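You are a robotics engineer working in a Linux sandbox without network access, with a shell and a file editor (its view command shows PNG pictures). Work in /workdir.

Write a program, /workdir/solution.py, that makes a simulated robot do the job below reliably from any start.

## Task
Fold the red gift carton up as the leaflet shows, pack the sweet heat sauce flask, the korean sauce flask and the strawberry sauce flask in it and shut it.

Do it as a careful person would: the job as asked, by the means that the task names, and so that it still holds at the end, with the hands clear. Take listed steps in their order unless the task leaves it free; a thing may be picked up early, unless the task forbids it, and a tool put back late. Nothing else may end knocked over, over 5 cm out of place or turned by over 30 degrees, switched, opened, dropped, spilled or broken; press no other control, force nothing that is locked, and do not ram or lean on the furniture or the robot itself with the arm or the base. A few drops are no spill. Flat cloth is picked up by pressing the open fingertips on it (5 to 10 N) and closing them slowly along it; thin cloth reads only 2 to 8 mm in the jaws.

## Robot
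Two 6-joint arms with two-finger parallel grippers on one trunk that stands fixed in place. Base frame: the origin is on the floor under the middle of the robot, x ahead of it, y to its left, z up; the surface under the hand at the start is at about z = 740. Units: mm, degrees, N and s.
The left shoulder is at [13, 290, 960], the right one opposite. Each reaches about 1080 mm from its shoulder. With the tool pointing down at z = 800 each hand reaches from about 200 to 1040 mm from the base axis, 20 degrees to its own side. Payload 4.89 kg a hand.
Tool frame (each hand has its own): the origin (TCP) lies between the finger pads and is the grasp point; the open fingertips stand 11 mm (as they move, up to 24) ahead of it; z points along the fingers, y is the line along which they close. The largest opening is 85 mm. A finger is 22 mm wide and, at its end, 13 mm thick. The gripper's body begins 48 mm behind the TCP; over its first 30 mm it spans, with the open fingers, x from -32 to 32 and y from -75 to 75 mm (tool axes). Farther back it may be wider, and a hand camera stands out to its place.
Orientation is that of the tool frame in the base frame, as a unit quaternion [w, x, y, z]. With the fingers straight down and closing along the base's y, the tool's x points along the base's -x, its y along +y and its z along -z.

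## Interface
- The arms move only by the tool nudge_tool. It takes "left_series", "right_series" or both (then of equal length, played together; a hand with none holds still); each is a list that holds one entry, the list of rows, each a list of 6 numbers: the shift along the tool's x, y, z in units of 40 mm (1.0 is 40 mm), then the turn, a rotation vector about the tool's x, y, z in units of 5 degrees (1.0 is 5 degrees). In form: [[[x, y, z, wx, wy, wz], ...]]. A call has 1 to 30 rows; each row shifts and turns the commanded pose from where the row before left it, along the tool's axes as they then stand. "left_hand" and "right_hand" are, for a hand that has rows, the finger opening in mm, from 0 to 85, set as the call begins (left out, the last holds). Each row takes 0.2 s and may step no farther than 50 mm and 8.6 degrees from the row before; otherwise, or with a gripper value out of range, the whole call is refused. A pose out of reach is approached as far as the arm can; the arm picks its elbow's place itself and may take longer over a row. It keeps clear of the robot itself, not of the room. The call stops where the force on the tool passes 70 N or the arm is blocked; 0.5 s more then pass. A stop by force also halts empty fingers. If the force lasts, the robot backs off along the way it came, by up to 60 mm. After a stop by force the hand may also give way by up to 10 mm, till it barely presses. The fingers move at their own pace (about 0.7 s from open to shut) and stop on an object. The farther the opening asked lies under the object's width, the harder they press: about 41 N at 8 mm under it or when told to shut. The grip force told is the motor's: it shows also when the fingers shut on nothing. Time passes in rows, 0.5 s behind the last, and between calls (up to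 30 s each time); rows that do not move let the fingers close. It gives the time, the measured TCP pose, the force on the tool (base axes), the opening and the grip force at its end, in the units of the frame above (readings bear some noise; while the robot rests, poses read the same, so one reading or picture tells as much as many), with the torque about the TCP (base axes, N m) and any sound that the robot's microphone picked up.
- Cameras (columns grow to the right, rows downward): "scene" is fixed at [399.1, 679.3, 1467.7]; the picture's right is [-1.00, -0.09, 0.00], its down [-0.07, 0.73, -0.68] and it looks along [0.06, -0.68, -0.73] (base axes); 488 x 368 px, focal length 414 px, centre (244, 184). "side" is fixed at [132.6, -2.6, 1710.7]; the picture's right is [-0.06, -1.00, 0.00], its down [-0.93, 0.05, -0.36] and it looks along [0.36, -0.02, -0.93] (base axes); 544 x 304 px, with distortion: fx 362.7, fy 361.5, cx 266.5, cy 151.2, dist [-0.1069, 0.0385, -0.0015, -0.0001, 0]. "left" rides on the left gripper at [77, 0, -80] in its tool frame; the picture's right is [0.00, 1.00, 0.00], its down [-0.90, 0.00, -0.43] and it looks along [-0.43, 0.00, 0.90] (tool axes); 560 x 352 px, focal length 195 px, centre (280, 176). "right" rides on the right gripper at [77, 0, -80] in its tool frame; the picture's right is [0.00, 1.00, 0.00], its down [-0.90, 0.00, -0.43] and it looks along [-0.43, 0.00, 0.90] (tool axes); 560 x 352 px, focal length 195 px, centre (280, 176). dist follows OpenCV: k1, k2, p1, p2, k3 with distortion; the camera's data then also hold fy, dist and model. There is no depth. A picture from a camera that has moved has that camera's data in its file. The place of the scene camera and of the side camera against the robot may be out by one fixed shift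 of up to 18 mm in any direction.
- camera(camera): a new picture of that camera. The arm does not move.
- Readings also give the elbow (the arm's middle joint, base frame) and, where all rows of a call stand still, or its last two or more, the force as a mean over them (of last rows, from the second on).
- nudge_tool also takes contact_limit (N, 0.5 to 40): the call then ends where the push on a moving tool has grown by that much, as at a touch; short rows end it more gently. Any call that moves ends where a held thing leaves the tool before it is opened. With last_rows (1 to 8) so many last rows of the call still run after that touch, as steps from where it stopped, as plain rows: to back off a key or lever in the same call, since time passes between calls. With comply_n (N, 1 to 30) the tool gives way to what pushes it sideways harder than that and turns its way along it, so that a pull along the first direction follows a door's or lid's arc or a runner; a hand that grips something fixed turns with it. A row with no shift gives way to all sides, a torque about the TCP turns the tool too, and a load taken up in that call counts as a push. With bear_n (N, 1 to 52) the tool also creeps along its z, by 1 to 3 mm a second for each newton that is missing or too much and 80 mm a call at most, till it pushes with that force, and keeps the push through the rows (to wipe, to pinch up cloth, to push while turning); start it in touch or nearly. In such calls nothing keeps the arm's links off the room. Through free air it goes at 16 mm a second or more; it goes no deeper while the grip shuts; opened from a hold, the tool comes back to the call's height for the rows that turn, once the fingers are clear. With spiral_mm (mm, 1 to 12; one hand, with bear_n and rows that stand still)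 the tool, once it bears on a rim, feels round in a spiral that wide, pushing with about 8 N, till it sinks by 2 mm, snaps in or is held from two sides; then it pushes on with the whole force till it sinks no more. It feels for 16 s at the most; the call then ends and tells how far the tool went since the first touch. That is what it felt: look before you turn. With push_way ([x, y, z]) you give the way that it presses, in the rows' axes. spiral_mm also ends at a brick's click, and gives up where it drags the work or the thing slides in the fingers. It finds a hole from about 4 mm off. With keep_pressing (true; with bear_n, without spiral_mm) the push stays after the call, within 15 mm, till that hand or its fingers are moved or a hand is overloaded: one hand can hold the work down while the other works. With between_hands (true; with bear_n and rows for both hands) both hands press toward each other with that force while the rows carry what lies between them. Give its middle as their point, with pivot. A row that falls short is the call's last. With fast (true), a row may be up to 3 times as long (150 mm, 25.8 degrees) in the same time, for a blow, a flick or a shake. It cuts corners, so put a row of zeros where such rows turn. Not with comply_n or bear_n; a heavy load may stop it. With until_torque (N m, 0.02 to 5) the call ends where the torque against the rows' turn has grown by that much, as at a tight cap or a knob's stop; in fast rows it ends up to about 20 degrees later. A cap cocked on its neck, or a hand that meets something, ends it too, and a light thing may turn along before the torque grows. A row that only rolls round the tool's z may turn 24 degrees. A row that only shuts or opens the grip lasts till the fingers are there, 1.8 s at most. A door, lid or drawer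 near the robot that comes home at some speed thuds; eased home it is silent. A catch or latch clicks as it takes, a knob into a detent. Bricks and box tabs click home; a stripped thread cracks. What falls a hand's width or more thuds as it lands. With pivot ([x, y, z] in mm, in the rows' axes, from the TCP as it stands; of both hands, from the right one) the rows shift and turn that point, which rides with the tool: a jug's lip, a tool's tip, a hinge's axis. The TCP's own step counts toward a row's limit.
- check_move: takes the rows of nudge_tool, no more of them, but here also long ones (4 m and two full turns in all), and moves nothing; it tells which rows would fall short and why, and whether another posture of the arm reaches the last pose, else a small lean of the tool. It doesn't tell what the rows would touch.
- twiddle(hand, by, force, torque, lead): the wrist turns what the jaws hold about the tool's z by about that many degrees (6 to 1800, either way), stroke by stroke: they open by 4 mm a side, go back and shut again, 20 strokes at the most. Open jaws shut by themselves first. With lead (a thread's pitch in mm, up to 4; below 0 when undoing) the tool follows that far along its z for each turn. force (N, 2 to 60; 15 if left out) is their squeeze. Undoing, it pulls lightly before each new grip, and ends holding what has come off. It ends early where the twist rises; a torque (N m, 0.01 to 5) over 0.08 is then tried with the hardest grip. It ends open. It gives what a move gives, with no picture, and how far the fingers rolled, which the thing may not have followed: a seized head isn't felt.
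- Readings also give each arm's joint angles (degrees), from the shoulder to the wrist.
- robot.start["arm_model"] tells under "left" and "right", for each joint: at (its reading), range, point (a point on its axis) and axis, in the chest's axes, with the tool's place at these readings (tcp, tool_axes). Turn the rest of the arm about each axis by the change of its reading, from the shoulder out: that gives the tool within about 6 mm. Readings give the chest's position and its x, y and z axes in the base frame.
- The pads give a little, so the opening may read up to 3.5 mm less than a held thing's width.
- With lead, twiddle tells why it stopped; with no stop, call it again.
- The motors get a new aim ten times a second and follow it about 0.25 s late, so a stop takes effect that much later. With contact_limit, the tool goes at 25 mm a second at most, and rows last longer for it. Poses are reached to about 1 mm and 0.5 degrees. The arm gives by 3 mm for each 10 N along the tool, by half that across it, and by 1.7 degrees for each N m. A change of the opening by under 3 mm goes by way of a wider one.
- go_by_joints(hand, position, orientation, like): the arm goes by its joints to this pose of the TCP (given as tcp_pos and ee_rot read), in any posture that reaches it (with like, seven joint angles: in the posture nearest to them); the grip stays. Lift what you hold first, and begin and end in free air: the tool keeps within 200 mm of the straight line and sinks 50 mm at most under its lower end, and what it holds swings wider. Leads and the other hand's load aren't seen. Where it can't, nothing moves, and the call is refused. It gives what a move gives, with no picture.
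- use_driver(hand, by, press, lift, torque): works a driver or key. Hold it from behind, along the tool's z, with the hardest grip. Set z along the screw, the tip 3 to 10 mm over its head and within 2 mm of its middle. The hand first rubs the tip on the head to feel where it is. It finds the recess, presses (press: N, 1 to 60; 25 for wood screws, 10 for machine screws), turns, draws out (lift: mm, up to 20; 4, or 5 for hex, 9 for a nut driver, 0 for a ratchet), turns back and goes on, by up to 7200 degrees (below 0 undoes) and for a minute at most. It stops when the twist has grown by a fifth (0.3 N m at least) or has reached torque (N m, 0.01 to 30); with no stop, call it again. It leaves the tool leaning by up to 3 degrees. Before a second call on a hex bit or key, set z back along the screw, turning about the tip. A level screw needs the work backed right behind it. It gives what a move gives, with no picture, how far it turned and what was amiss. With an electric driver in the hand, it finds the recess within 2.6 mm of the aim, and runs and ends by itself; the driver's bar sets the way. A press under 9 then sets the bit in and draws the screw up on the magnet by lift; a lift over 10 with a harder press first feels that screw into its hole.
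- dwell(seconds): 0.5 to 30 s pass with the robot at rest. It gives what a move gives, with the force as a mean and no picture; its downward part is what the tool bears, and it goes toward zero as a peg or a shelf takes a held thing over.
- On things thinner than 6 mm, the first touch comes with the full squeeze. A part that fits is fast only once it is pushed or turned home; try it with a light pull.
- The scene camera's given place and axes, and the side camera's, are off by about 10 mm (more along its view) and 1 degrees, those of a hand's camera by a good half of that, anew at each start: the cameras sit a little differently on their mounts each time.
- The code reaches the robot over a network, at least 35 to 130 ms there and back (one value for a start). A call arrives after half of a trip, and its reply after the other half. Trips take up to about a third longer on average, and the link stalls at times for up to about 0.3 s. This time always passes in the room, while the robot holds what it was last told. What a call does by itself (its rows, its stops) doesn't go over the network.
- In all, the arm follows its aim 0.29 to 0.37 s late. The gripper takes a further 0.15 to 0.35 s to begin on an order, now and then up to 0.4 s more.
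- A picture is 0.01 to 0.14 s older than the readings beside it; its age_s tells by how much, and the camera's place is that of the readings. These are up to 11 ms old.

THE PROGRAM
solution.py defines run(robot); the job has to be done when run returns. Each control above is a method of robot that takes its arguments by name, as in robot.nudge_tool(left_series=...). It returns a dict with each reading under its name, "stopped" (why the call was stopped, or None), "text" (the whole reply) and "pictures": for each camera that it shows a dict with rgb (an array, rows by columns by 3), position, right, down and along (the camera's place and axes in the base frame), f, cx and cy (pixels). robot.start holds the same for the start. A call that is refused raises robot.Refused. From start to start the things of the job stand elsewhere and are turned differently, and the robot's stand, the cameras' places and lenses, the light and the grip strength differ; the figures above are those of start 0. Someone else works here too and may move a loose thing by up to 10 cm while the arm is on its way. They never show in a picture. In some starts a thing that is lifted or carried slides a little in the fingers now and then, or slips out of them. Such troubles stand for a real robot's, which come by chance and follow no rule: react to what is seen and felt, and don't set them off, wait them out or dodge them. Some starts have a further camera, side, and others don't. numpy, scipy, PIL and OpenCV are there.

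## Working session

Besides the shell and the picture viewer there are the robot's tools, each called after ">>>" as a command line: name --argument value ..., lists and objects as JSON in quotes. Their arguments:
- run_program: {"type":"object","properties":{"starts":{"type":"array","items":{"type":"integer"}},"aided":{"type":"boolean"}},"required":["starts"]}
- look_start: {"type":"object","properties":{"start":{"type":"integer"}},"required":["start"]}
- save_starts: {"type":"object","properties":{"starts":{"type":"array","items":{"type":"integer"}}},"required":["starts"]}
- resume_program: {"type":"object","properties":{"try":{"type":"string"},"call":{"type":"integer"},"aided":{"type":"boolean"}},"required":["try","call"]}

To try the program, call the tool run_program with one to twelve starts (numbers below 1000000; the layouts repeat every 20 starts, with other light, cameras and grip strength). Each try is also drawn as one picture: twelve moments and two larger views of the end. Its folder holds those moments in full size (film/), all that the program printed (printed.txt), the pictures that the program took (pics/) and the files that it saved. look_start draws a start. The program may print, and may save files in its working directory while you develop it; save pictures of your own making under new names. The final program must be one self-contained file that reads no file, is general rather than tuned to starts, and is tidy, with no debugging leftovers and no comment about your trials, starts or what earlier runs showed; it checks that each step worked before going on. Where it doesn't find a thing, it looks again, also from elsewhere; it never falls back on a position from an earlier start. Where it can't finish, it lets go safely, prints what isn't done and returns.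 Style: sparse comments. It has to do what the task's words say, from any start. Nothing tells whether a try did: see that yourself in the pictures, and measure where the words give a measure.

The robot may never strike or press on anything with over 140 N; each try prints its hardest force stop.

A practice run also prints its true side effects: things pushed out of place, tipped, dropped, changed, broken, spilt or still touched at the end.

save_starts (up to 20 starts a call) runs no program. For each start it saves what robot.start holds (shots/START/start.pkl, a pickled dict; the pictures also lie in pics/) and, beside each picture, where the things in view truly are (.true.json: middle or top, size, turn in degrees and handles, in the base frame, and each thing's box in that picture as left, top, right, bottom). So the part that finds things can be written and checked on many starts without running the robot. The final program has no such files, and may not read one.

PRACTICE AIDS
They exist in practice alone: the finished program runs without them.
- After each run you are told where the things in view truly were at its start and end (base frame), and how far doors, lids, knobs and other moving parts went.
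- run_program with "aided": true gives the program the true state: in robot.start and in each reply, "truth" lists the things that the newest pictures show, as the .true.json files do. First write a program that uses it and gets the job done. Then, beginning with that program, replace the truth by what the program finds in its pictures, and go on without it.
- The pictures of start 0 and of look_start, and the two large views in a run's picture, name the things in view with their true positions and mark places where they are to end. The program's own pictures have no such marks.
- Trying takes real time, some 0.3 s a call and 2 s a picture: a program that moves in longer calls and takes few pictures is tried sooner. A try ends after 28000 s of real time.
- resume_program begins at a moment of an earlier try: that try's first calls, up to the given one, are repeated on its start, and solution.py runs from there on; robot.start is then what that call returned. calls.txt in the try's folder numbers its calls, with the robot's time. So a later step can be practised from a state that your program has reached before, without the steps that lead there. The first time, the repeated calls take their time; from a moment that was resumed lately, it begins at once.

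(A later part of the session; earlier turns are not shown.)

```bash
cd /workdir; cat runs/026_start0/log.txt | cut -c1-150; for s in 20 40 60; do echo == $s; egrep '^(variant|ANG|pressed|held|153|free|\[167|\[163|deep|gap 11|front|shut|   TXT|FAIL|raised)' runs/026_start$s/log.txt | cut -c1-140; done
```

```text
ANG start #2 0.0 [472.0, 132.0, 741.0] -77.0 0 
variant 0 45 0 1
dragged l [-123.    -2.7    2.5] F [ 4.9 -3.9 13.7] g 0.0 12.0
dragged r [126.    3.6   2.4] F [ 6.8  0.1 15.2] g 0.0 12.0
ANG drag #9 12.9 [495.0, 213.0, 742.0] -86.0 0 
edge r [ -33.1 -134.    -0. ] F [ 2.  -9.4  4.4] g 0.0 27.9
rise 20 r [ -33.4 -129.8   22.8] F [  0.  -14.1   0.7] g 0.0 | 0 0 -85  fw=19
rise 45 r [ -33.4 -111.7   51.6] F [  0.6 -10.4   5.7] g 0.0 | 0 1 -85  fw=46
rise 60 r [-33.5 -95.7  63.4] F [ 1.6 -7.7  8. ] g 0.0 | 0 1 -85  fw=63
   STOP stopped in row 4 (left hand): the held thing left the tool; the commanded pose is now the measured one
126 r [-28.2 -31.   48.4] F [-1.1 -2.9  0.4] g 0.0 | 0 1 -85  fw=124 lwt=2
153 r [-34.3  10.   45.4] F [ 3.6 -6.3 14.6] g 0.0 | 0 1 -85  fw=143 lfe=-10 rfe=-9
pressed r [-34.4  18.7  30.7] F [ 6.4  3.3 32.2] g 0.0 | 0 1 -85  fw=157 lfe=-46 rfe=-46
free r [-28.4 -91.7  50.8] F [-0.5 -0.4  0.2] g 0.0 | 0 1 -85  fw=87 lfe=-26 rfe=-26
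ANG front #40 62.9 [496.0, 214.0, 742.0] -85.0 0 fw=87 lfe=-26 lwt=2 rfe=-26
pinch l [-110.6  174.7    0.1] F [-0.4  2.2  6.1] g 70.5 77.4
raised l [-112.   155.5   67.4] F [-3.2  6.   3.3] g 68.7 | 0 0 -85  bw=29 llw=8 l=6
free l [-110.2  130.5  102.8] F [-0.  -0.1  0.7] g 84.8 | 0 0 -85  bw=20 llw=1 l=0
ANG back #53 87.4 [496.0, 215.0, 741.0] -85.0 0 bw=20 fw=87 lfe=-26 rfe=-26
held r [141.4   1.5   7.3] F [ 0.2 -4.2 31.5] g 74.4 | 0 0 -85  rwt=2
before l [-87.  158.2  46.1] F [ 0.3 -0.5  0.3] g 52.1 | 1 0 -85  
pinch l [-84.  156.3  44.6] F [ 0.  -0.   0.1] g 3.1 | 1 0 -85  llw=8 l=2
[70. 65.] l [-84.4  95.4 105.4] F [-1.5  4.2  1.4] g 3.2 | 0 0 -85  bw=68 llw=0 l=-2
[100.  45.] l [-85.7  69.6 102.7] F [1.9 4.4 0.5] g 3.2 | 0 -1 -84  bw=96 l=-50
[130.  50.] l [-85.4  33.3  90. ] F [0.2 1.5 4.4] g 2.9 | 0 -1 -84  bw=127 l=-77
[145.  63.] l [-85.5  12.3  83.1] F [ 9.8  4.4 16. ] g 2.9 | 0 -1 -84  lbe=-7 rbe=-7 row=-2
[152.  70.] l [-85.9   3.7  79.6] F [10.9  4.9 28.1] g 2.9 | 0 -1 -84 t1 lbe=-19 low=2 rbe=-19 rwt=4
[158.  76.] l [-85.2  -3.2  75.6] F [ 6.3 -0.3 32.6] g 2.9 | 0 -1 -84 t1 lbe=-32 llw=-2 rbe=-32
[163.  81.] l [-85.7 -10.7  70.1] F [ 9.7  2.9 33.8] g 2.8 | 0 -1 -84 t1 lbe=-52 rbe=-52 row=-4
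[167.  85.] l [-85.5 -14.8  63.5] F [10.1 -4.  28.3] g 2.8 | 0 -1 -84 t1 lbe=-76 l=-79 rbe=-76
[130.  60.] l [-86.   24.3  91.1] F [ 8.4 -1.6  5.3] g 2.8 | 0 0 -84  lbe=-37 l=-71 rbe=-37 row=-1
[88. 42.] l [-86.3  87.3  99.8] F [-2.9  0.3  4.1] g 3.4 | 0 0 -84  bw=85 l=-43
ANG over #88 130.9 [496.0, 215.0, 742.0] -84.0 0 bw=83 fw=86 lbe=-37 l=-43 rbe=-37 rfe=-26 rwt=3
ear 135 l [-72.  -17.7  14.7] F [-1.6 -0.2 -0.2] g 0.3 | 0 0 -85  fw=82 lfe=129 low=0
ear 65 l [-102.4  -40.3   16.8] F [ 0.2 -0.8  0. ] g 0.3 | 0 0 -85  fw=79 lfe=66
free l [-117.1  -41.    15.4] F [ 0.8  0.2 -0.3] g 0.3 | 0 0 -85  
ear 135 l [-73.5  20.8  19.9] F [-2.   8.9 10.4] g 0.3 | 0 0 -84  bw=80 fw=72 lbe=127 lfe=94
ear 65 l [-104.3   37.9   13.9] F [-0.3 -0.3  0. ] g 0.3 | 0 0 -84  lbe=65 lfe=66
free l [-120.1   37.5   13.4] F [ 0.3 -0.3 -0.2] g 0.3 | 0 0 -84  
ANG left ears #111 169.9 [496.0, 215.0, 742.0] -84.0 0 lbe=65 lfe=65 lwt=2 rbe=-37 rfe=-25 rwt=3
   STOP stopped in row 3 (right hand): the held thing left the tool; the commanded pose is now the measured one
ear 135 r [ 71.6 -18.5  14. ] F [0.5 1.1 0.7] g 0.0 | 0 0 -84  fw=83 rfe=129 rwt=1
ear 65 r [103.3 -39.2  17.8] F [ 0.2  1.5 -0.8] g 0.0 | 0 0 -84  fw=80 rfe=68
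free r [118.3 -40.8  16.3] F [-0.1 -0.1  0.2] g 0.0 | 0 0 -84  
ear 135 r [72.5 19.5 20.2] F [1.3 4.4 7.7] g 0.0 | 0 0 -84  bw=82 fw=68 rbe=127 rfe=94
ear 65 r [102.7  37.9  15. ] F [-0.1  0.5 -0.1] g 0.0 | 0 0 -84  bw=80 rbe=65 rfe=68
free r [118.1  38.7  15.2] F [ 0.2 -0.   0. ] g 0.0 | 0 0 -84  
ANG right ears #131 202.3 [496.0, 216.0, 742.0] -84.0 0 lbe=65 lfe=65 lwt=2 rbe=65 rfe=68
   STOP stopped in row 3 (left hand): the held thing left the tool; the commanded pose is now the measured one
edge l [-240.9    0.3    0.1] F [-8.7 -1.3  1. ] g 28.4 220.1
rise 20 l [-235.4    0.3   27.1] F [-8.5 -0.3  3. ] g 28.4 | 0 0 -84  liw=12 lwt=11
rise 45 l [-215.3    0.5   54. ] F [-5.6 -0.9  5.3] g 28.4 | 0 0 -84  liw=40
rise 60 l [-196.4    0.    61.5] F [-2.  -0.2  0.2] g 28.4 | 0 0 -84  liw=60
before l [-249.3    1.5   10. ] F [-0.1  0.7  1. ] g 0.0 | 0 0 -84  liw=28 lwt=0
[20. 32. 35.] l [-198.4   -0.3   61.4] F [-1.1  0.  -0.2] g 0.0 | 0 0 -84  liw=43 low=12 lwt=6
[55. 35. 20.] l [-140.2   -0.1  113.2] F [-0.6 -0.2  0.4] g 0.0 | 0 0 -84  bw=75 lbe=69 liw=50 low=41 lwt=9
open l [-156.6   -0.2  108.4] F [-1.  -0.4  0. ] g 50.2 | 0 0 -84  bw=71 low=45
[90. 45. 28.] l [-80.    0.7  98.5] F [-1.2  0.6  0.1] g 50.2 | 0 0 -84  bw=67 lbe=82 lfe=83 liw=59 low=75 lwt=12
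[90. 60. 28.] l [-62.9  -1.1  91.9] F [-1.  -2.4  3.4] g 50.8 | 0 0 -84  lbe=88 lfe=88 liw=56 low=86
alone l [-62.6  -0.1  91.4] F [-0.5 -0.3  3. ] g 50.8 | 0 0 -84  
[90. 92. 22.] l [-51.5   0.5  68.8] F [-1.8 -0.4  5.2] g 53.0 | 7 2 -84  lbe=110 lfe=111 liw=64 low=98 lwt=21
   STOP stopped in row 2 (left hand): the held thing left the tool; the commanded pose is now the measured one
down l [-63.   -0.3  51.3] F [ 0.3 -0.4  1.4] g 51.0 | 10 1 -84  lbe=88 lfe=88 liw=110 low=87 lwt=17
down l [-61.7  -0.2  37.8] F [-1.1  0.3  0.7] g 50.1 | 4 0 -84  liw=119
gap 14 l [-80.1  -0.8  34. ] F [-0.   0.1 -0.4] g 15.5 | -2 1 -84  lbe=90 lfe=90 liw=125 low=90 lwt=45
   STOP stopped in row 5 (left hand): the held thing left the tool; the commanded pose is now the measured one
gap 11 l [-79.7  -3.1  26.2] F [-0.5  0.5  6.4] g 25.4 | -6 0 -84 t2 lwt=41
   STOP stopped in row 7 (left hand): the held thing left the tool; the commanded pose is now the measured one
deep l [-81.2  -4.5  12.4] F [-0.3 -0.4 -0.4] g 12.0 | -3 0 -84 t1 liw=121 lwt=56
pressed l [-81.8  -1.9   5. ] F [-2.1 -4.4 25.7] g 11.3 | -3 0 -84  liw=108 lwt=70
front 80 r [ 26.2 -76.7  50.8] F [  7.9 -12.9  -0.9] g 0.0 | -1 4 -82 t1 fw=70
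front 86 r [ 27.2 -71.5  53. ] F [  9.6 -14.4  -4.2] g 0.0 | -1 7 -80 t2 
front 90 r [ 28.3 -66.8  53.8] F [ 12.3 -18.2  -6.1] g 0.0 | -1 11 -79 t2 
front 93 r [ 27.9 -63.9  55.3] F [ 14.9 -20.7  -6.6] g 0.0 | -2 13 -78 t3 
shut l [-82.6   4.8   6. ] F [-8.4 15.4 33. ] g 11.2 | -2 14 -78 t2 liw=110
pressed l [-82.7   5.4   5.2] F [-11.3  10.6  47.8] g 11.2 | -2 14 -78 t2 
open l [-83.9   2.1  98.6] F [-0.1  0.5  0.2] g 30.3 | -18 -13 -87 t44 liw=105 lwt=54 row=2
ANG left side #200 290.8 [481.0, 233.0, 808.0] -87.0 44 bw=66 fw=71 lbe=89 lfe=89 liw=105 low=89 lwt=54 rbe=64 rfe=67 row=2
== 20
ANG start #2 0.0 [472.0, 133.0, 741.0] -77.0 0 
variant 1 45 30 1
ANG drag #9 13.4 [494.0, 213.0, 742.0] -86.0 0 
153 r [-35.   11.1  45. ] F [ 2.2 -7.2 16.1] g 0.2 | 0 2 -85  fw=143 lfe=-10 rfe=-9
pressed r [-35.2  20.2  29.2] F [ 4.5  1.8 31.9] g 0.2 | 0 2 -85  fw=158 lfe=-51 rfe=-51
held r [-35.4  22.7  17.9] F [ 4.7 12.9 44.4] g 0.2 | -1 1 -86  fw=167 lfe=-79 rfe=-79
free r [-28.3 -89.9  51.3] F [-0.9 -0.  -0.7] g 0.2 | -1 1 -86  fw=99 lfe=-44 rfe=-44
ANG front #43 71.5 [495.0, 215.0, 742.0] -86.0 0 fw=99 lfe=-44 lwt=2 rfe=-44
raised l [-109.8  155.5   66.4] F [-2.   3.4  2.8] g 72.3 | 0 0 -86  bw=29 fw=97 llw=6 l=5
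free l [-108.7  130.3  103.3] F [ 0.3 -0.4  0.7] g 85.2 | 0 0 -86  bw=20 llw=1 l=0
ANG back #56 95.0 [496.0, 215.0, 741.0] -86.0 0 bw=20 fw=97 lfe=-44 rfe=-44
held r [140.    1.7   7.2] F [-0.8 -4.1 35. ] g 74.7 | 0 0 -85  rwt=2
[163.  81.] l [-86.9 -10.4  68.7] F [ 6.  -8.2 29.1] g 3.7 | -1 -3 -84 t1 lbe=-31 l=-70 rbe=-31
[167.  85.] l [-87.1 -14.5  64.1] F [ 3.9 -7.1 27.6] g 3.2 | -1 -3 -84 t1 lbe=-40 l=-68 rbe=-40
ANG over #91 139.1 [493.0, 216.0, 742.0] -84.0 0 bw=77 fw=96 lbe=-18 l=-35 rbe=-18 rfe=-44 rwt=3
free l [-114.4  -40.8   17.3] F [1.3 0.3 0.1] g 0.0 | 8 2 -84  
free l [-117.6   39.2   16.6] F [0.2 0.3 0.1] g 0.0 | 7 3 -85  lbe=55
ANG left ears #114 176.7 [497.0, 209.0, 742.0] -84.0 0 lbe=55 lfe=44 rbe=-18 rfe=-44 rwt=2
free r [112.6 -40.6  15.8] F [0.1 0.5 0.7] g 0.0 | -7 4 -83  
free r [117.3  39.2  15.9] F [ 0.4  0.1 -0.3] g 0.0 | -7 6 -83  rbe=55
ANG right ears #133 208.5 [503.0, 217.0, 742.0] -83.0 0 lbe=55 lfe=44 rbe=55 rfe=43
gap 11 l [-79.8  -4.4  21.9] F [-0.  -0.3 -0.2] g 11.2 | 0 0 -83  
deep l [-79.8  -5.2   5.3] F [0.1 0.6 0.5] g 11.2 | 0 0 -83  
pressed l [-79.7  -5.3   4. ] F [-1.1 -7.5 30. ] g 11.7 | 0 0 -83  low=0
front 80 r [ 25.  -73.8  53.6] F [ 0.4  0.2 -0.7] g 0.0 | 0 0 -83  
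front 86 r [ 25.3 -66.9  54.2] F [ 0.   0.2 -0.3] g 0.0 | 0 0 -83  fw=85
front 90 r [ 24.9 -63.1  55.2] F [ 0.4  0.3 -0.2] g 0.0 | 0 0 -83  fw=89
front 93 r [ 24.4 -59.5  55.2] F [ 0.2  0.5 -0.5] g 0.0 | 0 0 -83  fw=92
shut l [-80.3  -3.6   4.1] F [-0.8 -4.3 33.4] g 0.0 | 1 1 -83  
pressed l [-80.2  -3.5   4. ] F [-3.1 -6.9 47.7] g 0.0 | 1 1 -83  
ANG left side #202 292.1 [503.0, 228.0, 742.0] -83.0 0 bw=76 fw=92 lbe=55 lfe=46 low=2 l=-38 rbe=55 rfe=43
== 40
ANG start #2 0.0 [472.0, 132.0, 741.0] -77.0 0 
variant 2 45 0 3
ANG drag #9 12.4 [494.0, 214.0, 742.0] -86.0 0 
153 r [-34.3   8.9  45.1] F [ 2.8 -4.4 14.6] g 0.1 | 0 1 -85  fw=143 lfe=-10 rfe=-9
pressed r [-34.5  18.2  29.6] F [ 4.9  1.3 32.1] g 0.1 | 0 1 -85  fw=157 lfe=-48 rfe=-48
pressed r [-34.3  19.6  21.4] F [ 4.5  4.5 27.4] g 0.1 | 0 1 -85  fw=164 lfe=-79 rfe=-79
pressed r [-33.6  18.5  19.5] F [ 5.1  4.8 26.4] g 0.1 | 0 1 -85  
free r [-26.6 -88.7  52. ] F [-0.2  0.3  0.5] g 0.1 | 0 1 -85  fw=95 lfe=-42 rfe=-42
ANG front #48 72.5 [495.0, 215.0, 742.0] -85.0 0 fw=95 lfe=-42 lwt=2 rfe=-42
raised l [-110.7  158.6   66.2] F [-4.4 -1.6  1. ] g 68.6 | 0 1 -86  bw=28 llw=7 l=6
free l [-110.5  132.8  103.4] F [-0.4  0.  -0.2] g 85.4 | 0 1 -86  bw=19 llw=1 l=0
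ANG back #61 95.0 [496.0, 216.0, 741.0] -86.0 0 bw=19 fw=95 lfe=-42 rfe=-42
held r [140.8   1.6   7.2] F [ 0.7 -4.  32.1] g 74.0 | 1 0 -85  rwt=2
[163.  81.] l [-85.6 -10.4  70.2] F [12.9 -5.1 40.5] g 2.9 | 0 -2 -84 t1 lbe=-44 rbe=-44
[167.  85.] l [-85.2 -16.2  63.5] F [11.5 -7.1 32. ] g 2.9 | 0 -2 -84 t1 lbe=-72 rbe=-72
ANG over #96 135.9 [496.0, 215.0, 742.0] -85.0 0 bw=81 fw=94 lbe=-35 l=-42 rbe=-35 rfe=-42 rwt=3
free l [-118.5  -40.1   17. ] F [0.4 0.3 0.1] g 0.0 | 1 2 -86  
free l [-117.4   40.8   17.1] F [0.2 0.4 0.2] g 0.0 | 1 1 -86  lbe=61
ANG left ears #119 172.5 [498.0, 214.0, 742.0] -86.0 0 lbe=61 lfe=66 lwt=2 rbe=-35 rfe=-41 rwt=3
free r [113.3 -41.4  16.4] F [ 0.1 -0.6 -0.5] g 0.0 | -7 2 -85  
free r [117.9  39.4  16.9] F [0.4 0.6 0.4] g 0.0 | -6 3 -85  
ANG right ears #138 201.9 [501.0, 221.0, 742.0] -85.0 0 bw=79 lbe=61 lfe=66 lwt=2 rbe=57 rfe=60
gap 11 l [-81.2  -3.3  27.2] F [-2.8  1.1 13.3] g 13.5 | -2 1 -85  lwt=52
deep l [-79.4  -4.3   8.9] F [ 0.9 -0.1  1.2] g 14.4 | -1 0 -85  
pressed l [-79.6  -3.6   7.7] F [-1.4 -5.1 29.2] g 13.9 | -1 0 -85  
front 80 r [ 27.4 -74.9  52.4] F [ 1.  -5.9 -2.1] g 0.0 | 0 2 -84  
front 86 r [ 27.5 -70.9  53.6] F [  8.1 -12.2  -2.4] g 0.0 | -1 5 -83 t1 lwt=54
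front 90 r [ 27.4 -66.3  54.7] F [ 11.8 -15.4  -4.6] g 0.0 | -1 9 -82 t2 fw=76
front 93 r [ 27.5 -63.3  55.4] F [ 13.  -16.9  -2.6] g 0.0 | -1 11 -80 t2 
shut l [-80.7   2.2   7. ] F [-9.4  9.2 32.7] g 11.3 | 0 12 -80 t2 lwt=57
pressed l [-81.    2.5   6.8] F [-8.6  6.9 47.9] g 11.3 | 0 12 -80 t3 
ANG left side #207 287.2 [485.0, 234.0, 808.0] -87.0 44 bw=65 fw=77 lbe=89 lfe=89 liw=113 low=90 lwt=45 rbe=56 rfe=59
== 60
ANG start #2 0.0 [472.0, 133.0, 741.0] -77.0 0 
variant 3 52 10 1
ANG drag #9 12.9 [494.0, 212.0, 742.0] -85.0 0 
153 r [-34.8   9.5  45. ] F [ 0.9 -7.3 16. ] g 0.1 | 0 2 -85  fw=143 lfe=-10 rfe=-10
pressed r [-34.7  20.8  23.9] F [ 4.1  2.7 34.6] g 0.1 | 0 2 -85  fw=163 lfe=-68 rfe=-68
held r [-34.8  21.2  17.1] F [ 3.4 13.1 47.5] g 0.1 | -1 2 -85  fw=168 lfe=-79 rfe=-79
free r [-28.3 -90.5  51.9] F [-0.5 -0.3 -0.2] g 0.1 | -1 2 -85  fw=96 lfe=-42 rfe=-42
ANG front #42 64.9 [496.0, 214.0, 742.0] -85.0 0 fw=96 lfe=-42 lwt=2 rfe=-42
raised l [-110.9  157.    67.5] F [-3.8  1.5  1.8] g 69.3 | 0 1 -85  bw=29 llw=6 l=5
free l [-109.1  132.8  104.8] F [ 0.4 -0.   1. ] g 85.2 | 0 1 -85  bw=19 llw=1 l=0
ANG back #56 90.5 [497.0, 215.0, 741.0] -85.0 0 bw=19 fw=96 lfe=-42 rfe=-42
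held r [140.7   1.2   6.7] F [-2.4 -4.4 29.6] g 80.0 | 1 0 -85  fw=94 rwt=2
[163.  81.] l [-86.8 -11.4  67.2] F [ 2.7 -9.  22.5] g 4.4 | 1 -6 -82 t1 lbe=-25 rbe=-25
[167.  85.] l [-86.7 -14.1  63.1] F [ 2.1 -6.6 18.9] g 3.2 | 1 -4 -83 t1 lbe=-28 llw=-3 rbe=-28 row=-2
ANG over #91 134.8 [493.0, 213.0, 742.0] -83.0 0 bw=74 fw=94 lbe=-11 rbe=-11 rfe=-42 rwt=3
free l [-119.1  -39.8   16.5] F [-0.9  0.  -0.5] g 0.0 | 1 1 -83  
free l [-117.8   39.9   17.1] F [-0.2 -0.1  0.5] g 0.0 | 1 0 -82  
ANG left ears #114 172.7 [494.0, 211.0, 742.0] -83.0 0 lbe=63 lfe=65 lwt=2 rbe=-10 rfe=-42 rwt=3
free r [115.  -41.2  17. ] F [0.6 0.2 0.1] g 0.1 | -8 1 -83  
free r [117.8  37.4  15. ] F [-0.6 -0.7  0.6] g 0.1 | -8 1 -83  
ANG right ears #134 205.3 [494.0, 220.0, 742.0] -83.0 0 lbe=63 lfe=65 lwt=2 rbe=55 rfe=55
gap 11 l [-80.8  -2.8  24.9] F [-3.   1.4  9.2] g 14.0 | -2 1 -83  liw=122 lwt=52
deep l [-79.5  -4.6   8.9] F [-2.   1.3 12.1] g 15.0 | -1 0 -83  
pressed l [-79.4  -3.7   7.6] F [-3.3 -3.4 31.6] g 14.8 | -1 0 -83  
front 80 r [ 25.6 -74.9  51.8] F [ 1.1 -5.5 -0.1] g 0.1 | -1 2 -82 t1 fw=76 lwt=54
front 86 r [ 26.7 -70.7  53.7] F [  7.5 -10.6  -2.1] g 0.1 | 0 5 -81 t2 
front 90 r [ 27.7 -66.   54.7] F [ 11.5 -16.6  -2.3] g 0.1 | 0 8 -79 t2 lwt=56
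front 93 r [ 27.1 -63.4  55.8] F [ 12.2 -14.5  -4.1] g 0.1 | 0 10 -78 t3 
shut l [-80.3   1.2   6.7] F [-7.9  7.4 33.2] g 11.8 | 0 12 -78 t3 lwt=58
pressed l [-80.2   1.2   6.8] F [-8.8  6.5 48.4] g 11.8 | 0 12 -78 t3 liw=120
ANG left side #203 291.9 [474.0, 233.0, 806.0] -86.0 47 bw=66 fw=78 lbe=89 lfe=89 liw=112 low=89 lwt=45 rbe=54 rfe=54
```

```bash
cd /workdir
sed -n '/ANG over/,/gap 14/p' runs/026_start20/log.txt | cut -c1-150;  sed -n '/ANG left ears/,/gap 14/p' runs/026_start60/log.txt | cut -c1-150; sed -n '/^before/,/ANG over/p' runs/026_start60/log.txt | head -13 | cut -c1-150
```

```text
ANG over #91 139.1 [493.0, 216.0, 742.0] -84.0 0 bw=77 fw=96 lbe=-18 l=-35 rbe=-18 rfe=-44 rwt=3
ear 135 l [-82.  -17.1  18.4] F [-28.   -1.1   6.6] g 0.0 | 7 1 -84 t1 fw=93 lfe=96 low=0
ear 65 l [-98.7 -40.7  17.1] F [-0.4  0.4 -0.5] g 0.0 | 8 2 -84  fw=90 lfe=50 row=0
free l [-114.4  -40.8   17.3] F [1.3 0.3 0.1] g 0.0 | 8 2 -84  
ear 135 l [-72.8  17.5  15.8] F [-1.6 -0.6  0.3] g 0.0 | 8 2 -84  bw=82 fw=84 lbe=110 lfe=44 llw=1
ear 65 l [-102.9   39.1   17.8] F [0.1 0.4 0.5] g 0.0 | 7 3 -85  bw=75 lbe=58
free l [-117.6   39.2   16.6] F [0.2 0.3 0.1] g 0.0 | 7 3 -85  lbe=55
ANG left ears #114 176.7 [497.0, 209.0, 742.0] -84.0 0 lbe=55 lfe=44 rbe=-18 rfe=-44 rwt=2
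   STOP stopped in row 3 (right hand): the held thing left the tool; the commanded pose is now the measured one
ear 135 r [ 81.9 -18.   18.2] F [29.1 -2.4  6.9] g 0.0 | -6 2 -84 t1 fw=93 lwt=0 rfe=96 rwt=1
ear 65 r [ 98.8 -40.2  16.5] F [ 0.2 -0.4  0.1] g 0.0 | -7 4 -83  fw=89 rfe=52
free r [112.6 -40.6  15.8] F [0.1 0.5 0.7] g 0.0 | -7 4 -83  
ear 135 r [73.5 19.  16.5] F [ 1.5  0.8 -0.1] g 0.0 | -7 4 -84  bw=82 fw=80 rbe=109 rfe=48
ear 65 r [103.4  38.3  16.9] F [ 0.3  0.6 -0.4] g 0.0 | -7 6 -83  bw=76 rbe=61 rfe=43
free r [117.3  39.2  15.9] F [ 0.4  0.1 -0.3] g 0.0 | -7 6 -83  rbe=55
ANG right ears #133 208.5 [503.0, 217.0, 742.0] -83.0 0 lbe=55 lfe=44 rbe=55 rfe=43
   STOP stopped in row 4 (left hand): the held thing left the tool; the commanded pose is now the measured one
edge l [-241.6    1.1    0.3] F [-8.8 -0.7  0.8] g 27.5 227.1
rise 20 l [-236.1    1.3   26.6] F [-10.1  -0.1   2.9] g 27.5 | 0 0 -83  liw=12 lwt=11 l=-38
rise 45 l [-215.9    1.5   54.4] F [-5.6 -0.6  4.2] g 27.9 | 0 0 -83  liw=40
rise 60 l [-197.8    1.4   64.4] F [-4.3  0.1  6.6] g 27.9 | 0 0 -83  liw=62 lwt=8
before l [-248.3   -0.1   10.2] F [-0.2 -0.1  0.3] g 0.0 | 0 1 -83  liw=28 lwt=0
[20. 32. 35.] l [-200.7   -0.8   62.8] F [-0.1 -0.8 -0.9] g 0.0 | 0 1 -83  liw=41 low=12 lwt=6
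[55. 35. 20.] l [-140.6   -0.6  113.8] F [ 0.   0.3 -0.2] g 0.0 | 0 1 -83  lfe=46 liw=28 lwt=-1
open l [-156.3    0.7  105.9] F [ 0.1  0.1 -0. ] g 50.4 | 0 1 -83  low=2
[90. 45. 28.] l [-77.1  -1.4 101. ] F [-1.2  0.  -0.4] g 50.4 | 0 1 -83  
[90. 60. 28.] l [-63.6   1.7  89.8] F [ 0.2 -0.6  0. ] g 50.4 | 0 1 -83  
alone l [-63.7   2.6  89. ] F [-0.8 -0.3  0.2] g 50.4 | 0 0 -83  
[90. 92. 22.] l [-50.2  -1.8  68.2] F [ 0.7 -0.5  0.4] g 50.4 | 0 0 -83  
down l [-61.6   1.3  51. ] F [ 0.5  0.4 -0.2] g 50.4 | 0 0 -83  
down l [-62.2  -0.2  36. ] F [-0.7  0.2 -0.1] g 50.4 | 0 0 -83  
gap 14 l [-79.1   0.2  33.6] F [ 0.3  0.  -0. ] g 14.5 | 0 0 -83  
ANG left ears #114 172.7 [494.0, 211.0, 742.0] -83.0 0 lbe=63 lfe=65 lwt=2 rbe=-10 rfe=-42 rwt=3
   STOP stopped in row 3 (right hand): the held thing left the tool; the commanded pose is now the measured one
ear 135 r [ 79.8 -17.1  17.3] F [24.  -1.8  4.5] g 0.1 | -8 1 -83 t1 fw=93 rfe=96 rwt=1
ear 65 r [ 99.6 -40.9  17.8] F [-0.2  0.2 -0.9] g 0.1 | -8 1 -83  fw=90 rfe=55
free r [115.  -41.2  17. ] F [0.6 0.2 0.1] g 0.1 | -8 1 -83  
ear 135 r [73.8 20.7 20. ] F [3.1 6.2 8.7] g 0.1 | -8 1 -83  bw=78 rbe=109 rfe=82
ear 65 r [102.6  37.   14.6] F [-0.2 -0.6 -0.4] g 0.1 | -8 1 -83  rbe=56 rfe=55
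free r [117.8  37.4  15. ] F [-0.6 -0.7  0.6] g 0.1 | -8 1 -83  
ANG right ears #134 205.3 [494.0, 220.0, 742.0] -83.0 0 lbe=63 lfe=65 lwt=2 rbe=55 rfe=55
   STOP stopped in row 4 (left hand): the held thing left the tool; the commanded pose is now the measured one
edge l [-240.7    1.     0.1] F [-8.  -0.2  1. ] g 28.4 224.9
rise 20 l [-235.3    0.7   26.7] F [-11.   -0.3   3.5] g 28.4 | 0 0 -83  bw=75 fw=77 liw=12 lwt=11 l=-35
rise 45 l [-213.7    0.8   52.2] F [-4.4  0.3  1. ] g 28.4 | 0 0 -83  liw=41 lwt=13
rise 60 l [-192.     1.    57.3] F [-2.2 -0.6  0.7] g 28.4 | 0 0 -83  liw=62
before l [-249.8   -0.8   10.7] F [-0.8 -1.4 -0.1] g 0.0 | 0 0 -83  liw=28 lwt=0
[20. 32. 35.] l [-199.9   -1.4   61. ] F [-0.3 -0.2  0.4] g 0.0 | 0 0 -83  liw=42 low=12 lwt=6
[55. 35. 20.] l [-140.7    0.8  115.2] F [ 0.1 -0.8 -1.4] g 0.0 | 0 0 -83  bw=70 fw=74 lbe=66 lfe=69 liw=48 low=42 lwt=8
open l [-157.    -0.5  105.6] F [-1.3  0.3 -0.1] g 49.4 | 0 0 -83  bw=68 liw=53
[90. 45. 28.] l [-77.    0.6 101.2] F [0.2 1.2 0.2] g 49.7 | 0 0 -83  bw=63 lbe=83 lfe=85 liw=56 low=77 lwt=10
[90. 60. 28.] l [-64.2   0.4  92.3] F [-1.  -1.4  4.9] g 51.2 | 0 1 -83  lbe=87 lfe=88 low=85
alone l [-64.3   1.2  91.2] F [-0.7  0.2  3.7] g 51.2 | 0 1 -83  
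[90. 92. 22.] l [-51.8   0.2  69.7] F [-1.8  0.   6. ] g 54.2 | 12 0 -83  lbe=101 lfe=108 liw=73 low=95 lwt=15
down l [-61.    0.2  52.9] F [ 2.6 -1.   7.1] g 51.4 | 8 1 -83  lbe=86 lfe=87 liw=112 low=84 lwt=8
down l [-61.6  -1.1  35. ] F [ 0.6 -0.2  0.9] g 49.9 | 6 1 -83  lbe=89 lfe=89 liw=128 low=90 lwt=12
gap 14 l [-79.7  -0.2  34.2] F [-0.4  0.   0.2] g 17.3 | -3 2 -83  liw=124 lwt=43
before l [-86.1 156.3  45.1] F [-2.6  0.5  3.2] g 52.7 | 1 0 -85  
pinch l [-82.3 153.7  43.4] F [ 0.  -0.5  0.6] g 2.8 | 1 0 -85  bw=21 llw=8 l=2
[70. 65.] l [-83.   93.8 105.1] F [ 5.8  1.8 -3.6] g 3.1 | 1 -1 -84  bw=66 llw=0 l=0
[100.  45.] l [-86.4  71.5 101.4] F [1.3 5.4 0.7] g 3.1 | 0 -6 -82  bw=88 l=-41
[130.  50.] l [-84.9  31.5  91.3] F [5.9 0.5 8.3] g 3.0 | 0 -6 -82  llw=-3 l=-73
[145.  63.] l [-84.8  10.1  81.9] F [ 9.1 -6.2 16.1] g 5.3 | 1 -6 -82 t1 lbe=-4 l=-78 rbe=-4 row=-3 rwt=4
[152.  70.] l [-85.2   3.   78.8] F [ 6.2 -5.5 22.7] g 6.0 | 1 -6 -82 t1 lbe=-11 llw=-5 low=2 l=-76 rbe=-11 row=-4
[158.  76.] l [-86.5  -6.2  72.2] F [ 3.5 -6.9 21.2] g 4.7 | 1 -6 -82 t1 lbe=-20 rbe=-20
[163.  81.] l [-86.8 -11.4  67.2] F [ 2.7 -9.  22.5] g 4.4 | 1 -6 -82 t1 lbe=-25 rbe=-25
[167.  85.] l [-86.7 -14.1  63.1] F [ 2.1 -6.6 18.9] g 3.2 | 1 -4 -83 t1 lbe=-28 llw=-3 rbe=-28 row=-2
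[130.  60.] l [-87.   28.7  90.4] F [ 2.8  1.8 -0.9] g 3.2 | 1 -4 -83  lbe=-11 llw=-1 l=-51 rbe=-11 row=0
[88. 42.] l [-84.7  84.1  99.6] F [ 3.  -2.  -2.4] g 3.2 | 1 -5 -83 t3 bw=73 llw=-4 low=0 l=-31 rwt=6
ANG over #91 134.8 [493.0, 213.0, 742.0] -83.0 0 bw=74 fw=94 lbe=-11 rbe=-11 rfe=-42 rwt=3
```

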